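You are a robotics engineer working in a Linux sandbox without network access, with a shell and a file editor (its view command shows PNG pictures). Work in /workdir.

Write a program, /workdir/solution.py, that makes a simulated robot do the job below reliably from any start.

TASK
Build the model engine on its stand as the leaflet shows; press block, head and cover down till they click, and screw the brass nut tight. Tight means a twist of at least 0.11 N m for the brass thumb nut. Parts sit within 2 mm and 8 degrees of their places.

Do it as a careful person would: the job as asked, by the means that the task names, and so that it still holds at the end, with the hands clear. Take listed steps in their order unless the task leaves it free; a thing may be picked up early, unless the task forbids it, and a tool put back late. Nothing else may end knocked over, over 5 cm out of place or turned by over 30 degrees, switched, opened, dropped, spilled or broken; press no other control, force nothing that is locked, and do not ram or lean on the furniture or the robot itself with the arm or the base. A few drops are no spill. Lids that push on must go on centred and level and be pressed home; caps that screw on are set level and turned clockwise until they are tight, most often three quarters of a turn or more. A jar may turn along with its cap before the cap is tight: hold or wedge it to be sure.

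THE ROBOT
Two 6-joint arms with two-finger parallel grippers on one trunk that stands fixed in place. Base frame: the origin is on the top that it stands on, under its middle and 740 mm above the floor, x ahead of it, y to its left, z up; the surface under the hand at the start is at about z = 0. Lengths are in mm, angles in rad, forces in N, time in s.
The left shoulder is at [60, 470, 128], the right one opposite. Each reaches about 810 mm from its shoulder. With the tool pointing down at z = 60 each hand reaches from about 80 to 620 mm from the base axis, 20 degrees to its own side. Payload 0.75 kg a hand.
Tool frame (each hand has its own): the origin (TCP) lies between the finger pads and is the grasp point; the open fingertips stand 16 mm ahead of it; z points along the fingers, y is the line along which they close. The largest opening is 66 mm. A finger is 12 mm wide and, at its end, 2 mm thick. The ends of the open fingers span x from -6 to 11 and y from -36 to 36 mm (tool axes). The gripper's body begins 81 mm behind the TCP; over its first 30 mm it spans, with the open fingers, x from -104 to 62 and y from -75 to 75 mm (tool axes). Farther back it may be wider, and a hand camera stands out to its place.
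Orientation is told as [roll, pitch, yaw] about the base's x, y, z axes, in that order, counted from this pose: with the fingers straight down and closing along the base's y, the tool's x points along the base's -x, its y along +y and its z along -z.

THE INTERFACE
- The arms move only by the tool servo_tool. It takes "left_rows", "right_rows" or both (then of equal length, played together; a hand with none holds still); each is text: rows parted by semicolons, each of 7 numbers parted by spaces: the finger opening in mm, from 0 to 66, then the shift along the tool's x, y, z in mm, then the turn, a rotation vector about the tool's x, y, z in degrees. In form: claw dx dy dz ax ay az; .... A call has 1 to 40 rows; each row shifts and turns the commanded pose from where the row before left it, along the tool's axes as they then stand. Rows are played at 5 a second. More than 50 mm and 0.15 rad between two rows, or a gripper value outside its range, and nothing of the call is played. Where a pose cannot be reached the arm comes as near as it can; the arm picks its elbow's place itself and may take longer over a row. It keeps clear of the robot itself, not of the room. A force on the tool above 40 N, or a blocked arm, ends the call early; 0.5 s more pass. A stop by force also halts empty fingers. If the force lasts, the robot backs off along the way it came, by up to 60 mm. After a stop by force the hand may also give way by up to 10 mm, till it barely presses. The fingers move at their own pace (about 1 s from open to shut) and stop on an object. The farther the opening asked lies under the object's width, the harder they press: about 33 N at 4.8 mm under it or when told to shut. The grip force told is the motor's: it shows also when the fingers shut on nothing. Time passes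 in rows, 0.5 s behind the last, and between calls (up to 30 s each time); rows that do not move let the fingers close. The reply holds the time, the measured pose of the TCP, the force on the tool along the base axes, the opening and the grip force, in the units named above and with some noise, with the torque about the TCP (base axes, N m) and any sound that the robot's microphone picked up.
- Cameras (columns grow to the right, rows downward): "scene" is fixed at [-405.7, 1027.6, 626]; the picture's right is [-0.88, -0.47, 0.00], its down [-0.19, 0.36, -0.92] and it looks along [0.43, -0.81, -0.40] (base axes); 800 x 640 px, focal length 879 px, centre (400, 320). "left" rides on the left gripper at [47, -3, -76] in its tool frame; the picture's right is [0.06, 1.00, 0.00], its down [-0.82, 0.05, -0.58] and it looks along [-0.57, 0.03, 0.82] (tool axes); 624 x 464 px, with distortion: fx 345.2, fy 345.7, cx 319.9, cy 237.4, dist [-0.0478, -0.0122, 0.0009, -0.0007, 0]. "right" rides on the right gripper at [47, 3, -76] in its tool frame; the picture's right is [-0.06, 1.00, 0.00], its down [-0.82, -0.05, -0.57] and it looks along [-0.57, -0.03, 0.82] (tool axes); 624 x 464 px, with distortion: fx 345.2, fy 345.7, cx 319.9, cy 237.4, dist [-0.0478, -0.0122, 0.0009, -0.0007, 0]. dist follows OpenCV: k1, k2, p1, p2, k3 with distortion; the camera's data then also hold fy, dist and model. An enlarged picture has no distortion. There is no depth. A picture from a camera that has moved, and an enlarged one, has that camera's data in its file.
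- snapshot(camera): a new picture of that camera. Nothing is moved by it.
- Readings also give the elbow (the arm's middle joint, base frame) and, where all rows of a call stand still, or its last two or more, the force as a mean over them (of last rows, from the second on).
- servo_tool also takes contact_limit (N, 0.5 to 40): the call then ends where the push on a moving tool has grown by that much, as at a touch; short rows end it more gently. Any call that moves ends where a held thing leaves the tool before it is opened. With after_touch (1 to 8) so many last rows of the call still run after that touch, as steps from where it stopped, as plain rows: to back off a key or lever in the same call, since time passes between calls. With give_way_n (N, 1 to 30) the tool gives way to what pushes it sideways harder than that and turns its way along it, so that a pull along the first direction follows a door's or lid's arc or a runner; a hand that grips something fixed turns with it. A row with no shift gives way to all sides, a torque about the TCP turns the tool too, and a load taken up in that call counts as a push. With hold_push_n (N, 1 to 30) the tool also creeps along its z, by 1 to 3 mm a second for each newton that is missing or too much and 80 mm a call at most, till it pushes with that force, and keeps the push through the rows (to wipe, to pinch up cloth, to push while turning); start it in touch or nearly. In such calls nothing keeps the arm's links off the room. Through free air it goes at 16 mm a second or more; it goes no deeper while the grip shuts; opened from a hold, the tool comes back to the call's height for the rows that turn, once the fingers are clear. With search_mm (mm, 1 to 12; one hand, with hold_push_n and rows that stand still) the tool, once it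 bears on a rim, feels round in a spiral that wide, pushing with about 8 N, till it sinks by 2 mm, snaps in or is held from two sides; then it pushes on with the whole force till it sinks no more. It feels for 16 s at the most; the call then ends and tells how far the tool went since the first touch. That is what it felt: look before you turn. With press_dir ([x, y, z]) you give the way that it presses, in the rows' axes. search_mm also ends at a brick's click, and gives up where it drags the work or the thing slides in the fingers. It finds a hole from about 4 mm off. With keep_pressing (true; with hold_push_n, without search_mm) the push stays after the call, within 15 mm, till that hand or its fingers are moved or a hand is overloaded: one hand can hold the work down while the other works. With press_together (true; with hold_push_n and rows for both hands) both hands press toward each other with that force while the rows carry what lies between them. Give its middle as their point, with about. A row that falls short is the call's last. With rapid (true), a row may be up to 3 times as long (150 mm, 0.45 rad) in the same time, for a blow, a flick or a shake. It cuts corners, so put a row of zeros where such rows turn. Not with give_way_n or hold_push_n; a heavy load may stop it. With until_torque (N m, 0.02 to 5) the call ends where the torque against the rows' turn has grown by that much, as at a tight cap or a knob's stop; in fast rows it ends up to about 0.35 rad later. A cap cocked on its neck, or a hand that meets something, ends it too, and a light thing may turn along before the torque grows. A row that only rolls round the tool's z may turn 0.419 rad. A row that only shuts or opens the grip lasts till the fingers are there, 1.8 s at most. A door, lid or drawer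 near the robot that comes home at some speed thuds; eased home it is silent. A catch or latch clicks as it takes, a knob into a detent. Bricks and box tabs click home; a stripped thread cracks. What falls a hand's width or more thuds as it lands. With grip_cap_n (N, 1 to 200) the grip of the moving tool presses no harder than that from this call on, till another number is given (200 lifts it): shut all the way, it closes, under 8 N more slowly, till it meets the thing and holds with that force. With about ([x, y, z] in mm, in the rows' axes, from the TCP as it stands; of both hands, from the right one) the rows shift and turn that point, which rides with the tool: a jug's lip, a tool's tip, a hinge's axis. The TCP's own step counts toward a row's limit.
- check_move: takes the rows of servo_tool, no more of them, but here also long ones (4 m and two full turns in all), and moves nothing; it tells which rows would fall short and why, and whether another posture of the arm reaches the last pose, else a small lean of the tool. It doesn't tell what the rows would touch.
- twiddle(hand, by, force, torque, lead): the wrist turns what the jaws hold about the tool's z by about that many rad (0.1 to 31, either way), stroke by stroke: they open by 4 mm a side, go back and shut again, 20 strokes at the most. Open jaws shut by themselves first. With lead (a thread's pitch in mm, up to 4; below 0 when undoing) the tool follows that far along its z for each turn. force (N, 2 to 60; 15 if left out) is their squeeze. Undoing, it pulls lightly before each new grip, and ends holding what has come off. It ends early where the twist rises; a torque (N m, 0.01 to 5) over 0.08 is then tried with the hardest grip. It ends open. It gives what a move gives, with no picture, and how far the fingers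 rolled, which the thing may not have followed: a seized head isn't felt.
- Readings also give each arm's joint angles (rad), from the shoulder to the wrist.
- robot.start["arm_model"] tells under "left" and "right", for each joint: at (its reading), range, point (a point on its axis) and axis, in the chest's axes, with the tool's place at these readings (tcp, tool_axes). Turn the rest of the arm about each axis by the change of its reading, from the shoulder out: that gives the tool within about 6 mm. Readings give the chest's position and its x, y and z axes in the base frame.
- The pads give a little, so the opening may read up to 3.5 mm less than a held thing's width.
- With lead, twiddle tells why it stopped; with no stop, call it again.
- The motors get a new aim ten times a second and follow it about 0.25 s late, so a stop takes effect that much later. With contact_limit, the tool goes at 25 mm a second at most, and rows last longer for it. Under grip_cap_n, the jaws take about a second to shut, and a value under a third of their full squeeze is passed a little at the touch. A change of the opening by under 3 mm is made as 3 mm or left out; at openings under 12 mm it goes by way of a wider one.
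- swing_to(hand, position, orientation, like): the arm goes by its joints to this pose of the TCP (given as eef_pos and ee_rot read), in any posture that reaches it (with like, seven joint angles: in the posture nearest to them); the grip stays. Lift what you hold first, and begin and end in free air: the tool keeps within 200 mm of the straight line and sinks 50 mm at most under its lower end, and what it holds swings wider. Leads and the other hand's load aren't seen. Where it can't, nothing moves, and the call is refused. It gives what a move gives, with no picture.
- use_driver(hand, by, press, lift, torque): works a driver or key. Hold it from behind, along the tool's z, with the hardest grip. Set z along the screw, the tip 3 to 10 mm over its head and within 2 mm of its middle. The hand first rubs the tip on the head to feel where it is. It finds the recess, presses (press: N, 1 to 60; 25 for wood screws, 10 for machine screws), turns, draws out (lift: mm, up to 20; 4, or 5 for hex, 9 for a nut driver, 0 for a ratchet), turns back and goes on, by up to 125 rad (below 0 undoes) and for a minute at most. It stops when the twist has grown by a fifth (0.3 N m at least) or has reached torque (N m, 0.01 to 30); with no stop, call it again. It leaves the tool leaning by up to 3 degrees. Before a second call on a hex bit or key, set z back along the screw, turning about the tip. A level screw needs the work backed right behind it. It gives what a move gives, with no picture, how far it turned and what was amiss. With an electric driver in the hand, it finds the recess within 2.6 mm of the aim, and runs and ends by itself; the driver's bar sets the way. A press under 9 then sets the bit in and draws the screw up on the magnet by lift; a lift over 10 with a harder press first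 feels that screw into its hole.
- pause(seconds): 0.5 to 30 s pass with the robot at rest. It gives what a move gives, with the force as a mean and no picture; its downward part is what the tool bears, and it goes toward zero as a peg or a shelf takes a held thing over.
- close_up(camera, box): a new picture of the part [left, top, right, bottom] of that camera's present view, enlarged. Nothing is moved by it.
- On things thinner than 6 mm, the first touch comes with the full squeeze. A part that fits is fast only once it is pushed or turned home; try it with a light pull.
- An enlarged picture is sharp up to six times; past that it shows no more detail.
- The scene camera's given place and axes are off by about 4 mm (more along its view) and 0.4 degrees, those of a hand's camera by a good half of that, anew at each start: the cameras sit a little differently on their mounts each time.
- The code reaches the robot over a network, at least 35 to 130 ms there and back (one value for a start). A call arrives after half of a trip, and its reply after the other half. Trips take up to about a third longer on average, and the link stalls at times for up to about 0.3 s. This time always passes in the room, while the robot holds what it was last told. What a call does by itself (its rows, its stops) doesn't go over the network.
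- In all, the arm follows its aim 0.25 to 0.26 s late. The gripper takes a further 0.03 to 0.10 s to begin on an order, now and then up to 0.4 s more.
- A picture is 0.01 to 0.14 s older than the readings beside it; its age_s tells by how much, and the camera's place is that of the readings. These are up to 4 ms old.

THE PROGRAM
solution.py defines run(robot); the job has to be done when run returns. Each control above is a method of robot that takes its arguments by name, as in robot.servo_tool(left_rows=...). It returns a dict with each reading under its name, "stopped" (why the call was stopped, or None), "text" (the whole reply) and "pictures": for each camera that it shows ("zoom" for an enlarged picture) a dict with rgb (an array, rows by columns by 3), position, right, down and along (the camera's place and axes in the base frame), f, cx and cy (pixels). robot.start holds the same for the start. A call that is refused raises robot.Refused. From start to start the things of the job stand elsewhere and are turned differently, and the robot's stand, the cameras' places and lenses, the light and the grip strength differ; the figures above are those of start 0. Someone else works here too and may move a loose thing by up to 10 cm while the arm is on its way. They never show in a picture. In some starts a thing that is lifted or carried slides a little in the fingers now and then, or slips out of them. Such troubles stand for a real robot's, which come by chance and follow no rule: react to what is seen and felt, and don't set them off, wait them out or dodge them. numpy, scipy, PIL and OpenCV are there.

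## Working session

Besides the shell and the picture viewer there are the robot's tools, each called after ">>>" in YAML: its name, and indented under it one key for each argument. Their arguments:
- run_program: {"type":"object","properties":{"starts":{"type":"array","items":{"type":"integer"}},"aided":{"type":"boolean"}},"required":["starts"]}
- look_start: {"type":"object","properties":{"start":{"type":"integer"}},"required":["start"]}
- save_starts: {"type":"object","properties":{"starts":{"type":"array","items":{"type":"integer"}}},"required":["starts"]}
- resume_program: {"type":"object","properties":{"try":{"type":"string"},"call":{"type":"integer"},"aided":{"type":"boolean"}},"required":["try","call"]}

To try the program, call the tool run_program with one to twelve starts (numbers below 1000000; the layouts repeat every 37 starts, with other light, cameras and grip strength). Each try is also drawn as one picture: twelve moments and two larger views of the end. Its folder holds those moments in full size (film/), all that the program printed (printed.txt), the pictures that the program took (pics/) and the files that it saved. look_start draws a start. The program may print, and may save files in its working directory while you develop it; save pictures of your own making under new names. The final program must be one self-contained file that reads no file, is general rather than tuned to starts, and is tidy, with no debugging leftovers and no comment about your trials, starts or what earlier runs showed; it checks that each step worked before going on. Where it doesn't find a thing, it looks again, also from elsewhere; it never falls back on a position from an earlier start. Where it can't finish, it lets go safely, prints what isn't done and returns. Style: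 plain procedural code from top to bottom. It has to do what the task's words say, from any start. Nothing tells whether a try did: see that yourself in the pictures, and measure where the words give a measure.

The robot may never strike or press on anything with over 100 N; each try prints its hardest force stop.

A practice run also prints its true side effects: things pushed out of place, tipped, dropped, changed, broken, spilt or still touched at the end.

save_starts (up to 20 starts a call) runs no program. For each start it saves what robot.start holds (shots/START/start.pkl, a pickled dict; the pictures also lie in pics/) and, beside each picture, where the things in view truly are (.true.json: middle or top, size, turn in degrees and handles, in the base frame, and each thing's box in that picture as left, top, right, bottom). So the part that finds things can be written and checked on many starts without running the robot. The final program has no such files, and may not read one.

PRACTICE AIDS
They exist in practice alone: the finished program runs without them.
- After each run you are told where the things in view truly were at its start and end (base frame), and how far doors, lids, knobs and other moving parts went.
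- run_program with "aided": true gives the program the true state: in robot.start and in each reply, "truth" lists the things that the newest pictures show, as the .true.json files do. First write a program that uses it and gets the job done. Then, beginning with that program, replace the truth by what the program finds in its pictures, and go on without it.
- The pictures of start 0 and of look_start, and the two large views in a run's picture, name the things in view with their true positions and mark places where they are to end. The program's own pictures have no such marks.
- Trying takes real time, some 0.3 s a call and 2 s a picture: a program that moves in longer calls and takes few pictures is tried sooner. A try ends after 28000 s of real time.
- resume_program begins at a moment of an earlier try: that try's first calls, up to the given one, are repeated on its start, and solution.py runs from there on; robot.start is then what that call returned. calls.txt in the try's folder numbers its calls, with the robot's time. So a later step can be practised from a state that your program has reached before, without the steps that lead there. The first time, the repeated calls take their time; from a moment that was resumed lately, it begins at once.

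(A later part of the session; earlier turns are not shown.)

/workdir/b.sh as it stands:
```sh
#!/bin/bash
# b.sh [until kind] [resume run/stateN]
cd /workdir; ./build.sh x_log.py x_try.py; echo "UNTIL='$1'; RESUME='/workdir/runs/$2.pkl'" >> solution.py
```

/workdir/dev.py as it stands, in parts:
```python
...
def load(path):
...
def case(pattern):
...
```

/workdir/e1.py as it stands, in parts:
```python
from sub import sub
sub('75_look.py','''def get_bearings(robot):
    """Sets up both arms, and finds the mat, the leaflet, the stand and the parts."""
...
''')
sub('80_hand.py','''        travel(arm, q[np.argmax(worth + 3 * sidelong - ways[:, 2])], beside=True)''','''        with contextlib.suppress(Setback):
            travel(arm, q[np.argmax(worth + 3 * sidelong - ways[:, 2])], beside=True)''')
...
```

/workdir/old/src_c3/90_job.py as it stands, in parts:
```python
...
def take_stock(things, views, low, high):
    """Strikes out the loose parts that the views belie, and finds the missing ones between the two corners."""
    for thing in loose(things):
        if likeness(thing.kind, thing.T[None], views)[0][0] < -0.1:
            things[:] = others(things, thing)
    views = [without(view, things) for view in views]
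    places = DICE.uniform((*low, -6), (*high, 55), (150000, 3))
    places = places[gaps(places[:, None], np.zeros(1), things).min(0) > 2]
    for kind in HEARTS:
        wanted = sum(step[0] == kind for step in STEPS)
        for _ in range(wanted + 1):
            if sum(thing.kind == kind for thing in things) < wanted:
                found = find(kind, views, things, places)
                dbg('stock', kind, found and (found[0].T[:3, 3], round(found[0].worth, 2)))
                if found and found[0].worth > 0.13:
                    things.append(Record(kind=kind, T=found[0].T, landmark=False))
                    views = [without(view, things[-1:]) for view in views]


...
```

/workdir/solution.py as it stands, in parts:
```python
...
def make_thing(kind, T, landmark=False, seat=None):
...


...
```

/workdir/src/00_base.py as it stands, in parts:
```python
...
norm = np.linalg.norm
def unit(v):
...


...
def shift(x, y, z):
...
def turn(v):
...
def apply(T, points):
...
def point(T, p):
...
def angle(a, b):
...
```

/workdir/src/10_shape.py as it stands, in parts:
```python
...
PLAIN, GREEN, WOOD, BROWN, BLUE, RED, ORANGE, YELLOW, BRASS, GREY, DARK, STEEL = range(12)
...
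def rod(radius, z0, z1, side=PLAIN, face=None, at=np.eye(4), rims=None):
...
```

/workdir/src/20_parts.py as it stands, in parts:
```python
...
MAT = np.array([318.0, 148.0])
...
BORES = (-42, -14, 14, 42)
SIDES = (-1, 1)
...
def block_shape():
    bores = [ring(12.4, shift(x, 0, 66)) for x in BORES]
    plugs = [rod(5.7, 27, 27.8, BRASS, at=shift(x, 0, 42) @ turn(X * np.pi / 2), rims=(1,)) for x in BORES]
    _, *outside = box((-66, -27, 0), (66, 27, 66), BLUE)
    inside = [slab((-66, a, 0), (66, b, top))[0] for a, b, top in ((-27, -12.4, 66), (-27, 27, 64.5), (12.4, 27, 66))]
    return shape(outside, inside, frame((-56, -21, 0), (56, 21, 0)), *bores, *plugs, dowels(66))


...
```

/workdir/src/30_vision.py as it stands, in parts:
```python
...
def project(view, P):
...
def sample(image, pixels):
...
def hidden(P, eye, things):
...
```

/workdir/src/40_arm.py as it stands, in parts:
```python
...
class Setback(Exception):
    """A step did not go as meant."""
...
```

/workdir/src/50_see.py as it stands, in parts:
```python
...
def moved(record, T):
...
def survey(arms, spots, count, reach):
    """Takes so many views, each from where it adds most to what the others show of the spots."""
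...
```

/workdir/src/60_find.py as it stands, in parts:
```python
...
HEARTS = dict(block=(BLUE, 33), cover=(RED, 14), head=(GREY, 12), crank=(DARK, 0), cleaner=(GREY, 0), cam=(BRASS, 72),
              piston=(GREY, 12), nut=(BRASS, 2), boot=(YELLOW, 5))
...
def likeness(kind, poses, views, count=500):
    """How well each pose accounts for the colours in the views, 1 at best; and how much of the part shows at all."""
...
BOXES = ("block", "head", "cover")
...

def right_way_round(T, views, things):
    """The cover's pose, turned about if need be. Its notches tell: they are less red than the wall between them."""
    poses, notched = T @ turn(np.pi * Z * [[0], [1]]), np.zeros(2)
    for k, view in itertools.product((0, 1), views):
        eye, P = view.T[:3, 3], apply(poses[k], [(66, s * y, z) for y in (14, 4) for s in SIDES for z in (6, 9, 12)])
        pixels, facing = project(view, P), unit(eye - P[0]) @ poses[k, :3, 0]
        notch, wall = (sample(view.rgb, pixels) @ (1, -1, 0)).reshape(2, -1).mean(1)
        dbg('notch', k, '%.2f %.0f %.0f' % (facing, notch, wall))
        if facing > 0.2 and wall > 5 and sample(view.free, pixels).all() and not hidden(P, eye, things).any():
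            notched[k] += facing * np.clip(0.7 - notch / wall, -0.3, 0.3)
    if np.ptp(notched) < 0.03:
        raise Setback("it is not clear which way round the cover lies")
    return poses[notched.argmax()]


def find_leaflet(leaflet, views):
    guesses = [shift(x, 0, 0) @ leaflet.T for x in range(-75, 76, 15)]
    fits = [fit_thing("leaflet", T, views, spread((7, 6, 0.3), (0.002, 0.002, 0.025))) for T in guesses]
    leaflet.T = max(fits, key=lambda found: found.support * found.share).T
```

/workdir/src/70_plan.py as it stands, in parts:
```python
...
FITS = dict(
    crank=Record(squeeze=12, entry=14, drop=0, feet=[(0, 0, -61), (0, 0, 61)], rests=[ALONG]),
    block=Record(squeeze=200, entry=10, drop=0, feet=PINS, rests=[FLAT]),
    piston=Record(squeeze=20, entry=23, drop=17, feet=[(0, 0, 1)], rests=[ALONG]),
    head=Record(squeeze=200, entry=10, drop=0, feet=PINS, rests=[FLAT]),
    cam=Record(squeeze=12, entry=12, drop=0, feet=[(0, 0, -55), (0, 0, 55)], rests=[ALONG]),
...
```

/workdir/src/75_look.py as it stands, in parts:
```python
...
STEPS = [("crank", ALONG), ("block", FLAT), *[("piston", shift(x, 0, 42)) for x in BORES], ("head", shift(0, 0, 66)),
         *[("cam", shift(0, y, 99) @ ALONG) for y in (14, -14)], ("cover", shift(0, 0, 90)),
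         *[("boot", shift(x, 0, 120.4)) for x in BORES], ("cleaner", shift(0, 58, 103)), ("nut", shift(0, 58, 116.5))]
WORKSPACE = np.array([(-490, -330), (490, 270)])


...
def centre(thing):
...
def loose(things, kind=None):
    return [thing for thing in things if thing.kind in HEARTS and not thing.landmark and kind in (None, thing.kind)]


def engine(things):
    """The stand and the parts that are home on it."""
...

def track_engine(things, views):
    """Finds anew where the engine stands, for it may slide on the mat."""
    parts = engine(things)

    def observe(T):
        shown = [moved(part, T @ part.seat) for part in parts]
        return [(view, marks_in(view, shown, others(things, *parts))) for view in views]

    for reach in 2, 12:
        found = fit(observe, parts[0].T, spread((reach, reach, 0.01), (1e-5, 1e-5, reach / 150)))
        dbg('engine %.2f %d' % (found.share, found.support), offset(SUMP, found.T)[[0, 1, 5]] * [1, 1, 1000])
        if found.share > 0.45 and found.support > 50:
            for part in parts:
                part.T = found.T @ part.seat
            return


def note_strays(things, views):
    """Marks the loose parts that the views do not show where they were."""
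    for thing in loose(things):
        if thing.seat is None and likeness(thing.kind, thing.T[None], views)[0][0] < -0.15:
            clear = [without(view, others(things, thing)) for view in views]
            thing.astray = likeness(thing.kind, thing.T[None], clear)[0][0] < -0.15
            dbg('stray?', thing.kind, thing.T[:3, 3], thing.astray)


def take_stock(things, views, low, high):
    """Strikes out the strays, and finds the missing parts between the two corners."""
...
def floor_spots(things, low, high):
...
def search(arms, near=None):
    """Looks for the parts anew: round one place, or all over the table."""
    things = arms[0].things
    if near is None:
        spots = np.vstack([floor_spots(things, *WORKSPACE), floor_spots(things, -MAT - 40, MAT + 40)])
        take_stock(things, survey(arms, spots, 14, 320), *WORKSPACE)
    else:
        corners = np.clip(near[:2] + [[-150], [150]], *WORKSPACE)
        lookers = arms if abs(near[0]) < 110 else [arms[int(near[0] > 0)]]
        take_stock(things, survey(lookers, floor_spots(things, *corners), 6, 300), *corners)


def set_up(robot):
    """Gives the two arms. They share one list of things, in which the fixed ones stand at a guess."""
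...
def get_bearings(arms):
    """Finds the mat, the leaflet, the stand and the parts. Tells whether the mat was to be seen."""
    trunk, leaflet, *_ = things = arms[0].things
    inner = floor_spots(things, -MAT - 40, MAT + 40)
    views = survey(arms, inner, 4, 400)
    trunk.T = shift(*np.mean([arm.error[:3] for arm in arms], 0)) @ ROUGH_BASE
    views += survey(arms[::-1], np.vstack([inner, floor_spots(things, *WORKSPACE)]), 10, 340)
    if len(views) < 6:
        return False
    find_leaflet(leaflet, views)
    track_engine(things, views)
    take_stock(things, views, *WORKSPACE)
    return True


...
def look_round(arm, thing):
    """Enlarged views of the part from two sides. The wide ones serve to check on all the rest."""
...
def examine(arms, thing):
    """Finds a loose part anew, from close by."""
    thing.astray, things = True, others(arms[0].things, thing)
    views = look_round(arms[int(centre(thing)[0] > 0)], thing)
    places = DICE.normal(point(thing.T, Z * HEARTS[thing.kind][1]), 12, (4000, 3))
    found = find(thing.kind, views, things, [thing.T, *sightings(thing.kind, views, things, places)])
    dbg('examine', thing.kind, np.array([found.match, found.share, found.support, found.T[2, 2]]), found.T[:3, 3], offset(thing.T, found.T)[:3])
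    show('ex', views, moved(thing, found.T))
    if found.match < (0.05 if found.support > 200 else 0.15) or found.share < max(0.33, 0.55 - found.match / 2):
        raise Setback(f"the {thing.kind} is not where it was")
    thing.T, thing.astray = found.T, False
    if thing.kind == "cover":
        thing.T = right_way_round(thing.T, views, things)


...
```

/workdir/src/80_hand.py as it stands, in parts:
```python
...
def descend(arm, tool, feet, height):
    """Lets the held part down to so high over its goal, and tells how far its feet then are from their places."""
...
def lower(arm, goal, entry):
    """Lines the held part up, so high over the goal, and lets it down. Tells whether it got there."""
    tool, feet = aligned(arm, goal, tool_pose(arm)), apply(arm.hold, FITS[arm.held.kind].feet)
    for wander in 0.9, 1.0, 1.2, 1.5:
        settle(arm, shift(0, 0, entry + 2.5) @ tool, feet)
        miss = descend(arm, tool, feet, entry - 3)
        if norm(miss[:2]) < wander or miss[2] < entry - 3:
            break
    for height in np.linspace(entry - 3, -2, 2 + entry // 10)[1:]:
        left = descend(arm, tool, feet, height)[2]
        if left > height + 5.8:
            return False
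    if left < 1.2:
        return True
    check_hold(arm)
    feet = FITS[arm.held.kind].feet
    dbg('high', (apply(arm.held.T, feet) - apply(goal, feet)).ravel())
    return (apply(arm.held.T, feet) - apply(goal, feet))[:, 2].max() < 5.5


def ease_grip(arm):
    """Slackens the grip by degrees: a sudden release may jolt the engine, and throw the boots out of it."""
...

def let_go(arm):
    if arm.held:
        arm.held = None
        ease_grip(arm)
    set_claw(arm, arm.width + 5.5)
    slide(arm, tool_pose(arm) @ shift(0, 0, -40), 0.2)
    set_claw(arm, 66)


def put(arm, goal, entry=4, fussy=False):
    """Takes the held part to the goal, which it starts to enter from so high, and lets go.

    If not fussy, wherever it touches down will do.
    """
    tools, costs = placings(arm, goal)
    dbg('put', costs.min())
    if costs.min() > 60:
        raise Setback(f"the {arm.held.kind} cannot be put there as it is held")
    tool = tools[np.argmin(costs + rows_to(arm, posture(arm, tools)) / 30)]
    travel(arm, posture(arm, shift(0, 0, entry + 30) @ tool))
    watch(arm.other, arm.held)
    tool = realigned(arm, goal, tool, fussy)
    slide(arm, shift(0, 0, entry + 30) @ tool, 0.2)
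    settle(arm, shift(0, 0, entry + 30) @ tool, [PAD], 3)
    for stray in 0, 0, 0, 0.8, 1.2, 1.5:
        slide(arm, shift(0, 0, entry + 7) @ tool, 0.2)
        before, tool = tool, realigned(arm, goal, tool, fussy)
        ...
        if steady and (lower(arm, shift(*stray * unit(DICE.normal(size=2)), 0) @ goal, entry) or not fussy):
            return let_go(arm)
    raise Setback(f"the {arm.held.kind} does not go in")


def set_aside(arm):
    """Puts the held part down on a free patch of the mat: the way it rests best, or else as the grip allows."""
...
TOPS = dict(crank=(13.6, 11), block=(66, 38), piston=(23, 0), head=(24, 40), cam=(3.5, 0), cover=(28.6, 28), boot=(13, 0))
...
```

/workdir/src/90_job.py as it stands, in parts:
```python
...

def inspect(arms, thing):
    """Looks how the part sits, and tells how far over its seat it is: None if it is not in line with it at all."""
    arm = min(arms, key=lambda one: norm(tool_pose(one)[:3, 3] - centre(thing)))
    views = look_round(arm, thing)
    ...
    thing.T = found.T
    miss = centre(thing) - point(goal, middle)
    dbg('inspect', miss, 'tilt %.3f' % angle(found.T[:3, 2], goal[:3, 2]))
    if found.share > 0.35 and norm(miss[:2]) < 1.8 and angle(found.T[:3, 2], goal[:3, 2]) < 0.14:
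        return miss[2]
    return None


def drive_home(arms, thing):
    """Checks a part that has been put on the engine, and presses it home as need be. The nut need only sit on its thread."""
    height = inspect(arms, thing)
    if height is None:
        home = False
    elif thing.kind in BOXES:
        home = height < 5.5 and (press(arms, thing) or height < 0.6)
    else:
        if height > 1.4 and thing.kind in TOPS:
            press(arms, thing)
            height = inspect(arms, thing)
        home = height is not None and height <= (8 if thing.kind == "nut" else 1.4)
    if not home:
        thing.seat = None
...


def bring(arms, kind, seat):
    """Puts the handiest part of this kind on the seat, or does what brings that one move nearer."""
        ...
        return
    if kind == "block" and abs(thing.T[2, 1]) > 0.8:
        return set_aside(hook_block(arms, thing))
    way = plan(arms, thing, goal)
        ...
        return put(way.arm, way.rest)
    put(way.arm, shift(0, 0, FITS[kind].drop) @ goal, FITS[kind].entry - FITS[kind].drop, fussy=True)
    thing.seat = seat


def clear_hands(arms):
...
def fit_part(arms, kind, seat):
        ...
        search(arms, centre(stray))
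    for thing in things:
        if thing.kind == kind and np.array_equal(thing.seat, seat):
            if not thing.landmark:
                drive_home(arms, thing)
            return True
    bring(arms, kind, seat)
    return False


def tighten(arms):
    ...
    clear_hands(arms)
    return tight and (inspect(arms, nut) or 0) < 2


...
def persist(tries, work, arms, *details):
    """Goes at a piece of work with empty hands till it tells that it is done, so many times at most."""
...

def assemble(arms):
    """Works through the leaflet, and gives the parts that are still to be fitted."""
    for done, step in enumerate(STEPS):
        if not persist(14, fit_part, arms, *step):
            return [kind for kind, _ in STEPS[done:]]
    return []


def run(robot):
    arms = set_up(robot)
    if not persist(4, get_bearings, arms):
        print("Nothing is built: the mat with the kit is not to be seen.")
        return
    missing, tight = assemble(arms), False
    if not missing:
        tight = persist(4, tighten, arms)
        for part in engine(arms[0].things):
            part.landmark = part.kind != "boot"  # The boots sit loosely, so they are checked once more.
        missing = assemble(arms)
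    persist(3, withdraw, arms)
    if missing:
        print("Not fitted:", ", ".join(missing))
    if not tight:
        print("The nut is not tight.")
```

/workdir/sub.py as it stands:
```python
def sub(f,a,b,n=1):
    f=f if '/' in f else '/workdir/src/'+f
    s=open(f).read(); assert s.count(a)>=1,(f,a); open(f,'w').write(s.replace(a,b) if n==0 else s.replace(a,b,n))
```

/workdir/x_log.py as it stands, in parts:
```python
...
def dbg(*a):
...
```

```bash
cd /workdir; cat > t8.py <<'E'
exec(open('dev.py').read()); QUIET[0]=True
B=pickle.load(open('cache/blocks.pkl','rb'))
for p,T in list(B.items())[:22]:
    k=case(p)
    for v in k.views:
        f=unit(v.T[:3,3]-T[:3,3])@-T[:3,1]
        if f>0.35:
            g=np.mgrid[-10:10:.25,32:54:.25].reshape(2,-1).T; o=[]
            for x in BORES[1:3]:
                c=sample(v.rgb,project(v,apply(T,np.c_[g[:,0]+x,np.full(len(g),-27.5),g[:,1]]))); m=c[:,0]>c[:,2]
                if m.any(): o+=[*g[m].mean(0),np.sqrt(m.sum()/16/np.pi)]
            print('%.2f'%f,np.array(o))
E
python t8.py; sed -n 120,308p src/40_arm.py
```

```text
0.62 [-0.07 44.57  5.94  0.06 44.63  5.88]
0.54 [ 0.06 44.55  5.8   0.09 44.55  5.94]
0.52 [-0.09 44.57  5.88 -0.1  44.64  5.96]
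0.59 [ 0.13 44.53  5.78  0.16 44.5   5.8 ]
0.61 [ 0.17 44.85  5.83  0.1  44.73  5.84]
0.58 [ 0.33 44.63  5.95  0.41 44.59  5.95]
0.53 [ 0.2  44.77  5.91  0.13 44.67  5.87]
0.48 [ 0.02 44.6   5.7  -0.02 44.61  5.79]
0.50 [ 0.32 44.66  5.82  0.27 44.68  5.87]
0.55 [ 0.06 44.5   5.85  0.02 44.54  5.86]
0.64 [ 0.05 44.41  5.82  0.09 44.31  5.85]
    return [thing for thing in things if not any(thing is one for one in but)]


def body(arm):
    """The arm as things that may hide or hinder."""
    tool = tool_pose(arm)
    fingers = [tool @ shift(2.5, 0, 0) @ turn(Z * half) @ shift(-2.5, arm.width / 2, 0) for half in (0, np.pi)]
    return [*[Record(kind="finger", T=T) for T in fingers], Record(kind="palm", T=tool),
            Record(kind="forearm", T=mounts(arm, arm.error)[0] @ elbow_pose(arm, arm.q))]


def hand_gaps(arm, postures, width, things, far=30.0):
    balls = hand_balls(width)
    forearm = apply(mounts(arm, arm.error)[0] @ elbow_pose(arm, postures), Z * [[120], [180], [240]])
    centres = np.concatenate([apply(tool_pose(arm, postures), balls[:, :3]), forearm], 1)
    return gaps(centres, np.r_[balls[:, 3], 45, 45, 45], things, far)


def clearance(arm, postures):
    """The room round the hand, as it is open and with what it holds, at each posture."""
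    things = others(arm.things, arm.held) + body(arm.other)
    room = hand_gaps(arm, postures, max(arm.width, arm.claw), things).min(0)
    if arm.held:
        skin = apply(tool_pose(arm, postures) @ arm.hold, SHAPES[arm.held.kind].skin[:400, :3])
        room = np.minimum(room, gaps(skin, np.full(skin.shape[1], 2.0), things).min(0))
    return room


# ---------------------------------------------------------------------------------------------------------------------
# Moving
# ---------------------------------------------------------------------------------------------------------------------

class Setback(Exception):
    """A step did not go as meant."""


def strides(poses):
    """The rows needed between each pose and the next."""
    motions = offset(poses[:-1], poses[1:])
    return np.maximum(norm(motions[..., :3], axis=-1) / 42, norm(motions[..., 3:], axis=-1) / 0.13)


def paced(arm, corners, pace, ease=1):
    """Postures along straight lines between the corners, pace rows apart, slower at the ends if eased."""
    dense = np.vstack([np.linspace(a, b, 13) for a, b in zip(corners, corners[1:])])
    along = np.r_[0, np.cumsum(strides(forward(arm, dense)) + 1e-9)]
    count = int(along[-1] / pace) + ease
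    speeds = np.minimum(np.minimum(np.arange(1, count + 1), np.arange(count, 0, -1)), ease)
    stops = np.r_[0, np.cumsum(speeds)] * along[-1] / speeds.sum()
    return np.stack([np.interp(stops, along, joint) for joint in dense.T], 1)


def fall_short(arm):
    """The arm has shied from the robot's own body: gives that a wider berth, and commands the pose that it is in."""
    place, turns, joints = (arm.reply[arm.hand + name] for name in ("_eef_pos", "_ee_rot", "_joint angles"))
    arm.aim, arm.bias, arm.berth = arm.q, DROOP, arm.berth + 6 * (leeway(arm, arm.q) < 0.25)
    take_readings(arm, arm.robot.swing_to(hand=arm.hand, position=place, orientation=turns, like=joints))
    raise Setback(f"the {arm.hand} arm does not reach there")


def play(arm, aims, **options):
    """Sends the commanded pose through these postures. Tells whether it got through without a stop."""
    poses = forward(arm, np.array(aims))
    steps = offset(np.eye(4), inv(poses[:-1]) @ poses[1:]) * np.repeat([1, 180 / np.pi], 3)
    rows = [" ".join(f"{number:.4f}" for number in (arm.claw, *step)) for step in steps]
    for first in range(0, len(rows), 40):
        take_readings(arm, arm.robot.servo_tool(**{arm.hand + "_rows": "; ".join(rows[first:first + 40])}, **options))
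        arm.aim = aims[:first + 41][-1]
        if "out of reach" in arm.reply["text"]:
            fall_short(arm)
        if arm.reply["stopped"]:
            for one in arm, arm.other:  # A stop puts the aims of both arms where they are.
                take_readings(one, arm.reply)
                one.aim, one.bias = one.q, DROOP
            break
    thing = arm.held
    if thing:
        thing.T = tool_pose(arm) @ arm.hold
        if arm.width < arm.span - 5 or "left the tool" in (arm.reply["stopped"] or ""):
            arm.held, thing.astray = None, True
            raise Setback(f"the {thing.kind} has slipped from the fingers")
    return not arm.reply["stopped"]


def follow(arm, corners, pace=1.0, free=True, **options):
    """Takes the joints through the corners. Each aim leads by the friction, and by a bias that is learnt in free air."""
    aims, at = [arm.aim], arm.q
    for q in corners:
        moves = abs(q - at) > 0.0005
        aims += [np.where(moves, end + arm.bias + FRICTION * np.sign(q - at), aims[-1]) for end in (at, q)]
        at = np.where(moves, q, at)
    asked = at != arm.q
    through = play(arm, paced(arm, aims, pace, 3 if pace > 0.25 else 2), **options)
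    if free and not through:
        raise Setback(f"the {arm.hand} arm was stopped: {arm.reply['stopped']}")
    if free:
        arm.bias = arm.bias + (0.5 if pace < 0.3 else 0.3) * asked * np.clip(at - arm.q, -0.03, 0.03)
    return through


def slide(arm, goal, pace=0.4, **options):
    """Moves the tool in a straight line, as far as the arm reaches."""
    here = tool_pose(arm)
    count = 1 + int(5 * strides(np.array([here, goal]))[0])
    corners = posture(arm, nudge(here, np.linspace(0, offset(here, goal), count + 1)[1:]))
    able = np.minimum.accumulate(leeway(arm, corners)) >= min(-0.07, leeway(arm, arm.q))
    return follow(arm, [arm.q, *corners[able]], pace, **options)


def travel(arm, goal, beside=False):
    """Goes to a posture by the quickest clear way. The other arm makes room, unless this one is to work beside it."""
    if not beside and (tool_pose(arm, goal)[0, 3] - tool_pose(arm.other)[0, 3]) * np.sign(arm.shoulder[1]) > -380:
        park(arm.other)
    shares = np.sort(DICE.uniform(-0.4, 1.4, (200, 2, 1)).clip(0, 1), 1)
    lifts = DICE.uniform(0, 1, (200, 2, 3)) @ [[0, -0.7, 0, 0, 0.3, 0], [0, 0, -0.6, 0, 0.3, 0], [0, -0.3, 0.3, 0, 0, 0]]
    lifts[::3] = DICE.normal((0, -0.5, 0.5, 0, 0, 0), (0.3, 0.2, 0.3, 0.4, 0.4, 0.6), (67, 1, 6))
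    vias = arm.q + (goal - arm.q) * shares + lifts * np.linspace(0, 1.1, 200)[:, None, None]
    ways = np.array([[arm.q, *pair, goal] for pair in vias.clip(arm.low, arm.high)])
    ends = np.minimum(clearance(arm, np.array([arm.q, goal])) - 2, 20)
    best = (-7, None)
    for way in ways[np.argsort(strides(forward(arm, ways.swapaxes(0, 1))).sum(0))]:
        path = paced(arm, way, 0.4)
        gone = 2.5 * np.arange(len(path))
        spare = (clearance(arm, path) - np.minimum(np.minimum(ends[0] + gone, ends[1] + gone[::-1]), 24)).min()
        spare = min(spare, 100 * (leeway(arm, path).min() - min(leeway(arm, arm.q), 0)) + 1)
        best = max(best, (spare, way), key=lambda pair: pair[0])
        if spare >= 0:
            break
    if best[1] is None:
        raise Setback(f"there is no clear way for the {arm.hand} arm")
    follow(arm, best[1][1:], 0.8 if arm.held else 1.0)


def park(arm):
    """Takes the arm out of the other's way."""
    goal = np.array([-0.35 * np.sign(arm.shoulder[1]), -0.3, 1.75, 0, 1.55, arm.q[5]])
    if abs(goal - arm.q).max() > 0.1:
        travel(arm, goal, beside=True)


def trim(arm, goal, spots):
    """How far the spots (tool frame) are from where the goal puts them, and the posture that brings them there.

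    The shoulder sticks worst, so it stays still if a slight lean of the tool will do instead.
    """
    spots = np.vstack([spots, np.mean(spots, 0) + 25 * np.eye(3), np.mean(spots, 0) - 25 * np.eye(3)])
    weights = np.array([1, 1, 0.35]) / np.sqrt(len(spots))
    misses = (apply(tool_pose(arm, arm.q + 1e-4 * np.eye(7, 6, -1)), spots) - apply(goal, spots)) * weights
    miss, J = misses[0].ravel(), (misses[1:] - misses[0]).reshape(6, -1).T / 1e-4
    change = -np.linalg.pinv(J * [1, 0, 1, 1, 1, 1]) @ miss
    if norm(miss + J @ change) > 0.22:
        change = -np.linalg.pinv(J) @ miss
    return norm(miss), arm.q + change


def settle(arm, goal, spots, within=0.45):
    loads = [0]
    for count in range(10):
        miss, q = trim(arm, goal, spots)
        dbg('  miss %.2f' % miss)
        if miss < within * 1.08 ** count:
            break
        if miss > 15 or leeway(arm, q) < -0.07:
            raise Setback(f"the {arm.hand} arm does not reach that far")
        follow(arm, [q], 0.2)
        loads.append(arm.reply[arm.hand + "_ft_force"][2])
        if min(loads[-2:]) > 14:
            raise Setback(f"something is under the {arm.hand} hand")


def sweeps(arm, spot):
    """How a spot (tool frame) moves with each joint."""
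    return np.diff(point(tool_pose(arm, arm.q + 1e-4 * np.tri(7, 6, -1)), spot), axis=0) / 1e-4


def push(arm, rest, force):
    """Aims beyond the resting aim, so that the fingertips press straight down with this force."""
    return play(arm, paced(arm, [arm.aim, rest - force * sweeps(arm, TIP)[:, 2] / STIFFNESS], 0.1))


def set_claw(arm, width, **options):
    arm.claw = float(np.clip(width, 0, 66))
    for _ in range(4):
        before = arm.width
        play(arm, [arm.aim] * 3, **options)
        if min(abs(arm.width - before), abs(arm.width - arm.claw)) < 0.5:
            break
```

```bash
cd /workdir; for d in runs/055_start* runs/053_start*; do echo $d $(grep " engine " $d/dbg.txt | sed 's/.*\[\(.*\)\]$/\1/' | python -c "
import sys,numpy as np
a=np.array([l.split() for l in sys.stdin],float); d=np.abs(np.diff(a,axis=0)); print(len(a),'max step',d.max(0).round(1),'last',a[-1])"); done; cat an8.py | head -30; python an8.py 055 | tail -30
```

```text
runs/055_start21 22 max step [0.1 0.1 6.8] last [-0.15 0.59 7.77]
runs/055_start22 24 max step [0.2 0.4 9.4] last [-0.74 0.67 12.43]
runs/055_start23 23 max step [0.1 0.2 5.1] last [-0.6 -0.07 -7.44]
runs/055_start24 22 max step [0.8 0.1 7.9] last [ -1.69 0.1 -11.37]
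runs/055_start25 22 max step [ 0.3 0.3 14.6] last [-0.18 0.48 22.34]
runs/055_start26 22 max step [0.1 0.2 4.3] last [-0.71 0.62 4.39]
runs/055_start27 22 max step [0.2 0.3 6. ] last [-0.72 0.31 0.05]
runs/055_start28 23 max step [0.1 0.2 6.4] last [-0.66 0.29 -1.31]
runs/055_start29 4 max step [0.1 0.1 1.5] last [-0.38 0.17 1.13]
runs/055_start30 23 max step [0.1 0.3 8.3] last [-0.11 0.39 11.75]
runs/053_start0 24 max step [0.1 0.2 6.5] last [-0.37 0.04 2.21]
runs/053_start11 24 max step [ 0.2 0.2 10.5] last [ 0.58 0.1 -7.16]
runs/053_start14 24 max step [ 0.2 0.3 19.9] last [-0.61 0.67 20.23]
runs/053_start16 22 max step [0.1 0.2 4.1] last [-0.4 0.24 -5.96]
runs/053_start18 16 max step [0.2 0.2 4.3] last [-0.47 0.11 -1.45]
runs/053_start19 22 max step [0.2 0. 6.4] last [-1.19 0.05 6.31]
runs/053_start20 23 max step [0.1 0.2 4.5] last [-1.02 -0.21 4.26]
runs/053_start41 10 max step [0.1 0.1 4.5] last [-0.07 0.21 -2.95]
runs/053_start5 16 max step [0.1 0.2 6.1] last [-0.49 0.16 1.82]
runs/053_start7 24 max step [0.1 0.2 4.3] last [-0.75 0.1 6.3 ]
import re,glob,collections,sys,numpy as np
R=collections.defaultdict(list)
for pat in sys.argv[1:]:
  for f in sorted(glob.glob(f'runs/{pat}_*/dbg.txt')):
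    kind=None; misses=[]; cur=None
    for l in open(f):
        m=re.search(r'=== STEP (\w+)',l)
        if m: kind=m[1]
        if 'refit' in l: misses=[]; cur=None
        m=re.search(r'  miss (\S+)',l)
        if m: misses.append(float(m[1])); cur=None
        m=re.search(r'\[(\d+) \d+\] down (\S+) \[(.*?)\] (\S+)',l)
        if m:
            v=np.array(m[3].split(),float); h=float(m[2])
            if cur is None:
                cur=dict(f=f.split('/')[1],n=int(m[1]),kind=kind,h0=h,first=v,its=len(misses),last=misses[-1] if misses else 0,ok=True); R[kind if h!=1 else 'rest'].append(cur)
            cur['end']=v
            if v[2]>h+5.8: cur['ok']=False
for k,L in R.items():
    lat=np.array([np.hypot(*c['first'][:2]) for c in L]); ok=np.array([c['ok'] for c in L]); its=np.array([c['its'] for c in L])
    print(k,len(L),'fail',(~ok).sum(),'lat p50 %.2f p90 %.2f max %.2f'%(*np.percentile(lat,[50,90]),lat.max()),'its %.1f'%its.mean(),'endz',np.percentile([c['end'][2] for c in L if c['ok']],[10,50,90]).round(1))
    for c in L:
        if not c['ok']: print('    ',c['f'],c['n'],c['its'],c['last'],c['first'][:3])
crank 13 fail 0 lat p50 0.79 p90 1.40 max 1.62 its 6.5 endz [-0.6 -0.1 11.2]
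block 23 fail 6 lat p50 0.76 p90 1.45 max 2.06 its 8.0 endz [ 0.5  1.6 10.6]
     055_start27 129 18 0.38 [-0.33  0.89  9.24]
     055_start27 149 14 0.62 [ 0.15 -0.05  9.79]
     055_start27 160 5 0.37 [ 0.18 -0.15  9.48]
     055_start27 174 8 0.49 [ 0.14 -0.25  9.55]
     055_start27 185 5 0.33 [0.94 0.27 9.21]
     055_start27 195 4 0.56 [-0.56 -0.51  9.74]
piston 42 fail 1 lat p50 0.46 p90 0.90 max 1.15 its 4.9 endz [-2.8 -1.1  3.2]
     055_start23 182 10 0.39 [0.06 1.04 5.92]
rest 32 fail 0 lat p50 0.69 p90 1.31 max 1.51 its 7.9 endz [-2.5 -0.3  2.2]
head 13 fail 0 lat p50 0.58 p90 1.24 max 1.45 its 5.6 endz [0.7 1.4 7.4]
cam 21 fail 0 lat p50 0.67 p90 1.18 max 1.49 its 5.2 endz [-0.3  0.1  3.1]
cover 13 fail 0 lat p50 0.59 p90 1.16 max 1.39 its 7.1 endz [ 0.6  1.9 13.1]
boot 44 fail 2 lat p50 0.47 p90 0.77 max 1.46 its 5.5 endz [-0.2  0.2  8.4]
     055_start26 634 10 2.26 [-0.66  0.01  9.91]
     055_start28 771 4 0.42 [-0.22 -0.2   9.69]
cleaner 14 fail 0 lat p50 0.72 p90 1.22 max 1.64 its 9.4 endz [-1.6 -0.6 26.7]
```

```bash
cd /workdir; cat > e2.py <<'E'
exec(open('sub.py').read())
sub('20_parts.py','rod(5.7, 27, 27.8, BRASS, at=shift(x, 0, 42)','rod(5.8, 27, 27.6, BRASS, at=shift(x, 0, 44.6)')
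s=open('src/60_find.py').read()
a=s.index('def right_way_round'); b=s.index('def find_leaflet')
s=s[:a]+'''def notch_signs(view, T, things):
    """How much the view speaks for a pose of the cover: its notches are less red than the wall between them."""
    eye, P = view.T[:3, 3], apply(T, [(66, s * y, z) for y in (14, 4) for s in SIDES for z in (6, 9, 12)])
    pixels, facing = project(view, P), unit(eye - P[0]) @ T[:3, 0]
    notch, wall = (sample(view.rgb, pixels) @ (1, -1, 0)).reshape(2, -1).mean(1)
    if facing > 0.2 and wall > 5 and sample(view.free, pixels).all() and not hidden(P, eye, things).any():
        return facing * np.clip(0.7 - notch / wall, -0.3, 0.3)
    return 0.0


def dowel_signs(view, T, things):
    """How much the view speaks for a pose of the block: its dowels and its brass plugs are not blue."""
    eye, P = view.T[:3, 3], apply(T, [*[(s * 61, -19, 69) for s in SIDES], *[(x, -27.6, 44.6) for x in BORES]])
    pixels, facing = project(view, P), np.sum(unit(eye - P) @ T[:3, :3] * [Z, Z, -Y, -Y, -Y, -Y], 1)
    red, _, blue = sample(view.rgb, pixels).T
    shown = (facing > 0.25) * sample(view.free, pixels) * ~hidden(P, eye, things)
    return shown @ np.clip(0.3 - (blue - red) / (blue + red + 1), -0.15, 0.15) / 4


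def right_way_round(thing, signs, views, things):
    """The part's pose, turned about if the signs speak for that."""
    poses = thing.T @ turn(np.pi * Z * [[0], [1]])
    odds = [sum(signs(view, T, things) for view in views) for T in poses]
    dbg('way round', np.array(odds))
    if np.ptp(odds) < 0.03:
        raise Setback(f"it is not clear which way round the {thing.kind} lies")
    return poses[np.argmax(odds)]


'''+s[b:]
open('src/60_find.py','w').write(s)
sub('75_look.py','''    if thing.kind == "cover":
        thing.T = right_way_round(thing.T, views, things)
''','''    if thing.kind in ("block", "cover"):
        thing.T = right_way_round(thing, dowel_signs if thing.kind == "block" else notch_signs, views, things)
''')
sub('75_look.py','''thing.kind in HEARTS and not thing.landmark and kind in (None, thing.kind)]''','''thing.kind in HEARTS and thing.seat is None and kind in (None, thing.kind)]''')
sub('75_look.py','''        if thing.seat is None and likeness(''','''        if likeness(''')
sub('75_look.py','''def track_engine(''','''def seated(things, kind, seat):
    """The part that has been put on this seat, if there is one."""
    return next((thing for thing in things if thing.kind == kind and np.array_equal(thing.seat, seat)), None)


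def track_engine(''')
sub('75_look.py','''WORKSPACE = np.array([(-490, -330), (490, 270)])
''','''NEARBY = np.array([(-490, -330), (490, 270)])
IN_REACH = np.array([(-720, -330), (720, 370)])
''')
sub('75_look.py','''        spots = np.vstack([floor_spots(things, *WORKSPACE), floor_spots(things, -MAT - 40, MAT + 40)])
        take_stock(things, survey(arms, spots, 14, 320), *WORKSPACE)
    else:
        corners = np.clip(near[:2] + [[-150], [150]], *WORKSPACE)''','''        spots = np.vstack([floor_spots(things, *IN_REACH), floor_spots(things, -MAT - 40, MAT + 40)[:200]])
        take_stock(things, survey(arms, spots, 20, 320), *IN_REACH)
    else:
        corners = np.clip(near[:2] + [[-150], [150]], *IN_REACH)''')
sub('75_look.py','''floor_spots(things, *WORKSPACE)]), 10, 340)''','''floor_spots(things, *NEARBY)]), 10, 340)''')
sub('75_look.py','''take_stock(things, views, *WORKSPACE)''','''take_stock(things, views, *NEARBY)''')
sub('80_hand.py','''    for height in np.linspace(entry - 3, -2, 2 + entry // 10)[1:]:
        left = descend(arm, tool, feet, height)[2]
        if left > height + 5.8:
            return False
    if left < 1.2:
        return True
''','''    for height in np.linspace(entry - 3, -1.2, 2 + entry // 10)[1:]:
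        if miss[2] > 0.5:
            miss = descend(arm, tool, feet, height)
        if miss[2] > height + 5.5:
            return False
    if miss[2] < 1.2:
        return True
''')
sub('80_hand.py','''    if arm.held:
        arm.held = None
        ease_grip(arm)
''','''    thing, arm.held = arm.held, None
    if thing and FITS[thing.kind].squeeze >= 12:
        ease_grip(arm)
''')
s=open('src/90_job.py').read()
s=s.replace('''def inspect(arms, thing):
    """Looks how the part sits, and tells how far over its seat it is: None if it is not in line with it at all."""
''','''def height_over(thing, goal):
    """How far over the goal the part is: infinitely far, if it is not in line with it."""
    miss = centre(thing) - centre(moved(thing, goal))
    dbg('inspect', miss, 'tilt %.3f' % angle(thing.T[:3, 2], goal[:3, 2]))
    return miss[2] if norm(miss[:2]) < 3 and angle(thing.T[:3, 2], goal[:3, 2]) < 0.14 else np.inf


def inspect(arms, thing):
    """Looks how the part sits, and tells how far over its seat it is."""
''')
s=s.replace('''    miss = centre(thing) - point(goal, middle)
    dbg('inspect', miss, 'tilt %.3f' % angle(found.T[:3, 2], goal[:3, 2]))
    if found.share > 0.35 and norm(miss[:2]) < 1.8 and angle(found.T[:3, 2], goal[:3, 2]) < 0.14:
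        return miss[2]
    return None
''','''    return height_over(thing, goal) if found.share > 0.35 else np.inf
''')
s=s.replace('''    if height is None:
        home = False
    elif thing.kind in BOXES:
''','''    if height == np.inf:
        height = inspect(arms, thing)
    if thing.kind in BOXES:
''')
s=s.replace('''        if height > 1.4 and thing.kind in TOPS:''','''        if 1.4 < height < np.inf and thing.kind in TOPS:''')
s=s.replace('''home = height is not None and height <= (''','''home = height <= (''')
s=s.replace('''        return
    if kind == "block" and''','''        return
    if height_over(thing, goal) <= 1.4:
        thing.seat = seat
        return
    if kind == "block" and''')
s=s.replace('''    put(way.arm, shift(0, 0, FITS[kind].drop) @ goal, FITS[kind].entry - FITS[kind].drop, fussy=True)
    thing.seat = seat
''','''    if put(way.arm, shift(0, 0, FITS[kind].drop) @ goal, FITS[kind].entry - FITS[kind].drop, fussy=True):
        thing.seat = seat
    else:
        print(f"The {kind} does not go in.")
        dbg('SETBACK does not go in')
        set_aside(way.arm)
        look_round(way.arm, engine(things)[-1])
''')
s=s.replace('''    for thing in things:
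        if thing.kind == kind and np.array_equal(thing.seat, seat):
            if not thing.landmark:
                drive_home(arms, thing)
            return True
    bring(arms, kind, seat)
    return False
''','''    thing = seated(things, kind, seat)
    if not thing:
        bring(arms, kind, seat)
    elif not thing.landmark:
        drive_home(arms, thing)
    return bool(thing)
''')
s=s.replace('''    return tight and (inspect(arms, nut) or 0) < 2
''','''    return tight and not 2 < inspect(arms, nut) < np.inf
''')
a=s.index('def assemble')
s=s[:a]+'''def assemble(arms):
    """Works through the leaflet's steps in their order, and tells whether all are done."""
    return all(persist(14, fit_part, arms, *step) for step in STEPS)


def check_boots(arms):
    """The boots sit loosely, so each is looked at once more, and put back if it has been shaken out."""
    for part in engine(arms[0].things):
        if part.kind == "boot":
            part.landmark = False
            persist(1, fit_part, arms, part.kind, part.seat)
    assemble(arms)


def run(robot):
    arms = set_up(robot)
    if not persist(4, get_bearings, arms):
        print("Nothing is built: the mat with the kit is not to be seen.")
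        return
    tight = False
    if assemble(arms):
        tight = persist(4, tighten, arms)
        check_boots(arms)
    persist(3, withdraw, arms)
    missing = [kind for kind, seat in STEPS if not seated(engine(arms[0].things), kind, seat)]
    print("Not fitted: " + ", ".join(missing) if missing else "All parts are fitted.")
    print("The nut is tight." if tight else "The nut is not tight.")
'''
open('src/90_job.py','w').write(s)
sub('80_hand.py','''    If not fussy, wherever it touches down will do.
''','''    Tells whether it went in. If not fussy, wherever it touches down will do.
''')
sub('80_hand.py','''            return let_go(arm)
    raise Setback(f"the {arm.held.kind} does not go in")
''','''            let_go(arm)
            return True
    return False
''')
E
python e2.py; sed -n 1,100p src/90_job.py; grep -n WORKSPACE src/*
```

```text
# ---------------------------------------------------------------------------------------------------------------------
# The job
# ---------------------------------------------------------------------------------------------------------------------

def height_over(thing, goal):
    """How far over the goal the part is: infinitely far, if it is not in line with it."""
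    miss = centre(thing) - centre(moved(thing, goal))
    dbg('inspect', miss, 'tilt %.3f' % angle(thing.T[:3, 2], goal[:3, 2]))
    return miss[2] if norm(miss[:2]) < 3 and angle(thing.T[:3, 2], goal[:3, 2]) < 0.14 else np.inf


def inspect(arms, thing):
    """Looks how the part sits, and tells how far over its seat it is."""
    arm = min(arms, key=lambda one: norm(tool_pose(one)[:3, 3] - centre(thing)))
    views = look_round(arm, thing)
    goal, middle = on_engine(arm.things, thing.seat), SHAPES[thing.kind].middle
    feet = apply(goal, FITS[thing.kind].feet)
    tilt = np.cross(feet[-1] - feet[0], Z) / (norm(feet[-1] - feet[0]) ** 2 + 1)
    heights = {pair for h in range(0, FITS[thing.kind].entry + 1, 5) for pair in [(h, h), (0, h), (h, 0)][:2 * len(feet) - 1]}
    guesses = [nudge(goal, np.r_[Z * (a + b) / 2, tilt * (b - a)]) for a, b in heights]
    found = refit(thing, guesses, middle, spread((0.8, 0.8, 2), 1 / SHAPES[thing.kind].radius), views, arm.things)
    thing.T = found.T
    return height_over(thing, goal) if found.share > 0.35 else np.inf


def drive_home(arms, thing):
    """Checks a part that has been put on the engine, and presses it home as need be. The nut need only sit on its thread."""
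    height = inspect(arms, thing)
    if height == np.inf:
        height = inspect(arms, thing)
    if thing.kind in BOXES:
        home = height < 5.5 and (press(arms, thing) or height < 0.6)
    else:
        if 1.4 < height < np.inf and thing.kind in TOPS:
            press(arms, thing)
            height = inspect(arms, thing)
        home = height <= (8 if thing.kind == "nut" else 1.4)
    if not home:
        thing.seat = None
        raise Setback(f"the {thing.kind} is not home")
    thing.T, thing.landmark = on_engine(arms[0].things, thing.seat), True


def bring(arms, kind, seat):
    """Puts the handiest part of this kind on the seat, or does what brings that one move nearer."""
    things = arms[0].things
    goal = on_engine(things, seat)
    if not loose(things, kind):
        search(arms)
    choice = [one for one in loose(things, kind) if centre(one)[2] > 65] or loose(things, kind)
    if not choice:
        raise Setback(f"no loose {kind} is to be seen")
    thing = choice[0] if len(choice) == 1 else min(choice, key=lambda one: plan(arms, one, goal).cost)
    examine(arms, thing)
    if any(one.astray for one in things):
        return
    if height_over(thing, goal) <= 1.4:
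        thing.seat = seat
        return
    if kind == "block" and abs(thing.T[2, 1]) > 0.8:
        return set_aside(hook_block(arms, thing))
    way = plan(arms, thing, goal)
    if way.cost > 12:
        way = plan(arms, thing, goal, clear_places(thing, things, FITS[kind].rests, 12))
    dbg('PLAN', kind, '%.1f' % way.cost, way.arm.hand, way.width, way.take[:3, 2], way.rest is None or way.rest[:3, 2:].T.ravel())
    if way.cost > 80:
        raise Setback(f"the fingers cannot get at the {kind}")
    pick(thing, way)
    if way.rest is not None:
        return put(way.arm, way.rest)
    if put(way.arm, shift(0, 0, FITS[kind].drop) @ goal, FITS[kind].entry - FITS[kind].drop, fussy=True):
        thing.seat = seat
    else:
        print(f"The {kind} does not go in.")
        dbg('SETBACK does not go in')
        set_aside(way.arm)
        look_round(way.arm, engine(things)[-1])


def clear_hands(arms):
    for arm in arms:
        if arm.held:
            set_aside(arm)
        elif arm.claw < 66:
            let_go(arm)


def fit_part(arms, kind, seat):
    """Does what is next for one step of the leaflet, and tells whether that step is done."""
    things = arms[0].things
    for stray in [thing for thing in things if thing.astray]:
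        things[:] = others(things, stray)
        search(arms, centre(stray))
    thing = seated(things, kind, seat)
    if not thing:
        bring(arms, kind, seat)
    elif not thing.landmark:
        drive_home(arms, thing)
    return bool(thing)
```

```bash
cd /workdir; cat > e2.py <<'E'
exec(open('sub.py').read())
sub('90_job.py','''    if put(way.arm, shift(0, 0, FITS[kind].drop) @ goal, FITS[kind].entry - FITS[kind].drop, fussy=True):
        thing.seat = seat
    else:
        print(f"The {kind} does not go in.")
        dbg('SETBACK does not go in')
        set_aside(way.arm)
        look_round(way.arm, engine(things)[-1])
''','''    try:
        put(way.arm, shift(0, 0, FITS[kind].drop) @ goal, FITS[kind].entry - FITS[kind].drop, fussy=True)
    except Setback:
        clear_hands(arms)
        look_round(way.arm, engine(things)[-1])  # The engine may have been pushed about.
        raise
    thing.seat = seat
''')
sub('90_job.py','if height_over(thing, goal) <= 1.4:','if abs(height_over(thing, goal)) <= 1.4:')
sub('80_hand.py','''    Tells whether it went in. If not fussy, wherever it touches down will do.
''','''    If not fussy, wherever it touches down will do.
''')
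sub('80_hand.py','''            let_go(arm)
            return True
    return False
''','''            return let_go(arm)
    raise Setback(f"the {arm.held.kind} does not go in")
''')
E
python e2.py
cat > t7.py <<'E'
exec(open('dev.py').read()); QUIET[0]=True
B=pickle.load(open('cache/blocks.pkl','rb'))
for p,T in B.items():
    k=case(p)
    try: T2=right_way_round(make_thing('block',T),dowel_signs,k.views,k.things); r=np.allclose(T,T2)
    except Setback: r='unclear'
    print(p[5:22],DBG[-1][1],r,end='; ')
E
python t7.py
cat > final.py <<'E'
"""solution.py = src without the logging lines."""
import ast,glob,re,builtins
s=''.join(open(f).read().rstrip('\n')+'\n\n\n' for f in sorted(glob.glob('/workdir/src/*.py'))).rstrip('\n')+'\n'
s=''.join(l for l in s.splitlines(True) if not re.match(r'\s+(dbg|show)\(',l))
tree=ast.parse(s)
open('/workdir/solution.py','w').write(s)
top={n.name for n in tree.body if isinstance(n,(ast.FunctionDef,ast.ClassDef))}|{x.id for n in tree.body if isinstance(n,ast.Assign) for t in n.targets for x in ast.walk(t) if isinstance(x,ast.Name)}|{(a.asname or a.name) for n in tree.body if isinstance(n,(ast.Import,ast.ImportFrom)) for a in n.names}
loads={x.id for x in ast.walk(tree) if isinstance(x,ast.Name) and isinstance(x.ctx,ast.Load)}
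print('unused top:',top-loads)
for f in tree.body:
    if isinstance(f,ast.FunctionDef):
        st={x.id for x in ast.walk(f) if isinstance(x,ast.Name) and isinstance(x.ctx,ast.Store)}|{x.arg for x in ast.walk(f) if isinstance(x,ast.arg)}|{x.name for x in ast.walk(f) if isinstance(x,(ast.FunctionDef,ast.ExceptHandler)) and x is not f and x.name}
        ld={x.id for x in ast.walk(f) if isinstance(x,ast.Name) and isinstance(x.ctx,ast.Load)}
        if st-ld-{'_'}: print('unused in',f.name,st-ld-{'_'})
        if ld-st-top-set(dir(builtins)): print('undefined in',f.name,ld-st-top-set(dir(builtins)))
print(len(s.splitlines()),'lines; long:',[(i+1,len(l)) for i,l in enumerate(s.splitlines()) if len(l)>128])
E
python final.py; sed -n 1,30p solution.py; ./b.sh
```

```text
053_start0/c0086_ [ 0.   -0.26] True; 053_start0/c0123_ [ 0.3  -0.07] True; 053_start11/c0109 [ 0.3  -0.13] True; 053_start14/c0082 [ 0.08 -0.24] True; 053_start14/c0131 [ 0.15 -0.08] True; 053_start16/c0098 [ 0.29 -0.14] True; 053_start18/c0087 [ 0.28 -0.12] True; 053_start19/c0085 [ 0.14 -0.28] True; 053_start19/c0094 [ 0.11 -0.28] True; 053_start20/c0083 [ 0.3  -0.11] True; 053_start41/c0119 [ 0.  -0.3] True; 053_start41/c0159 [ 0.28 -0.11] True; 053_start5/c0084_ [ 0.15 -0.12] True; 053_start5/c0093_ [ 0.15 -0.24] True; 053_start7/c0089_ [ 0.3  -0.14] True; 055_start21/c0086 [ 0.29 -0.27] True; 055_start22/c0098 [ 0.28 -0.14] True; 055_start23/c0086 [ 0.29 -0.11] True; 055_start24/c0350 [ 0.  -0.3] True; 055_start24/c0417 [ 0.11 -0.22] True; 055_start25/c0088 [ 0.29 -0.14] True; 055_start25/c0151 [ 0.11 -0.27] True; 055_start26/c0087 [ 0.25 -0.07] True; 055_start27/c0089 [-0.15  0.29] False; 055_start27/c0232 [ 0.1  -0.26] True; 055_start27/c0241 [ 0.29 -0.08] True; 055_start27/c0259 [ 0.3  -0.07] True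; 055_start28/c0098 [ 0.08 -0.25] True; 055_start28/c0142 [ 0.12 -0.27] True; 055_start29/c0084 [ 0.3  -0.08] True; 055_start29/c0093 [ 0.12 -0.2 ] True; 055_start30/c0091 [ 0.   -0.27] True; 055_start30/c0160 [ 0.3  -0.06] True; unused top: {'run'}
2013 lines; long: [(368, 133), (540, 133)]
"""Builds the model engine on its stand, in the leaflet's order.

The hand cameras do all the measuring. The mat's grid and the stand tell where a hand truly is; simple models of the
parts, fitted to colours and edges, tell where the parts lie, how they sit in the fingers and whether they are home.
Lengths are in mm and angles in rad. A pose is a 4 x 4 matrix, a small motion six numbers (shift, then turn).
"""
import contextlib
import itertools
from types import SimpleNamespace as Record

import cv2
import numpy as np
from scipy.ndimage import gaussian_filter1d
from scipy.optimize import least_squares
from scipy.spatial.transform import Rotation

# ---------------------------------------------------------------------------------------------------------------------
# Poses
# ---------------------------------------------------------------------------------------------------------------------

X, Y, Z = np.eye(3)
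DOWN = np.diag([-1.0, 1.0, -1.0])
DICE = np.random.default_rng(1)
norm = np.linalg.norm


def unit(v):
    return v / np.maximum(norm(v, axis=-1, keepdims=True), 1e-9)
```

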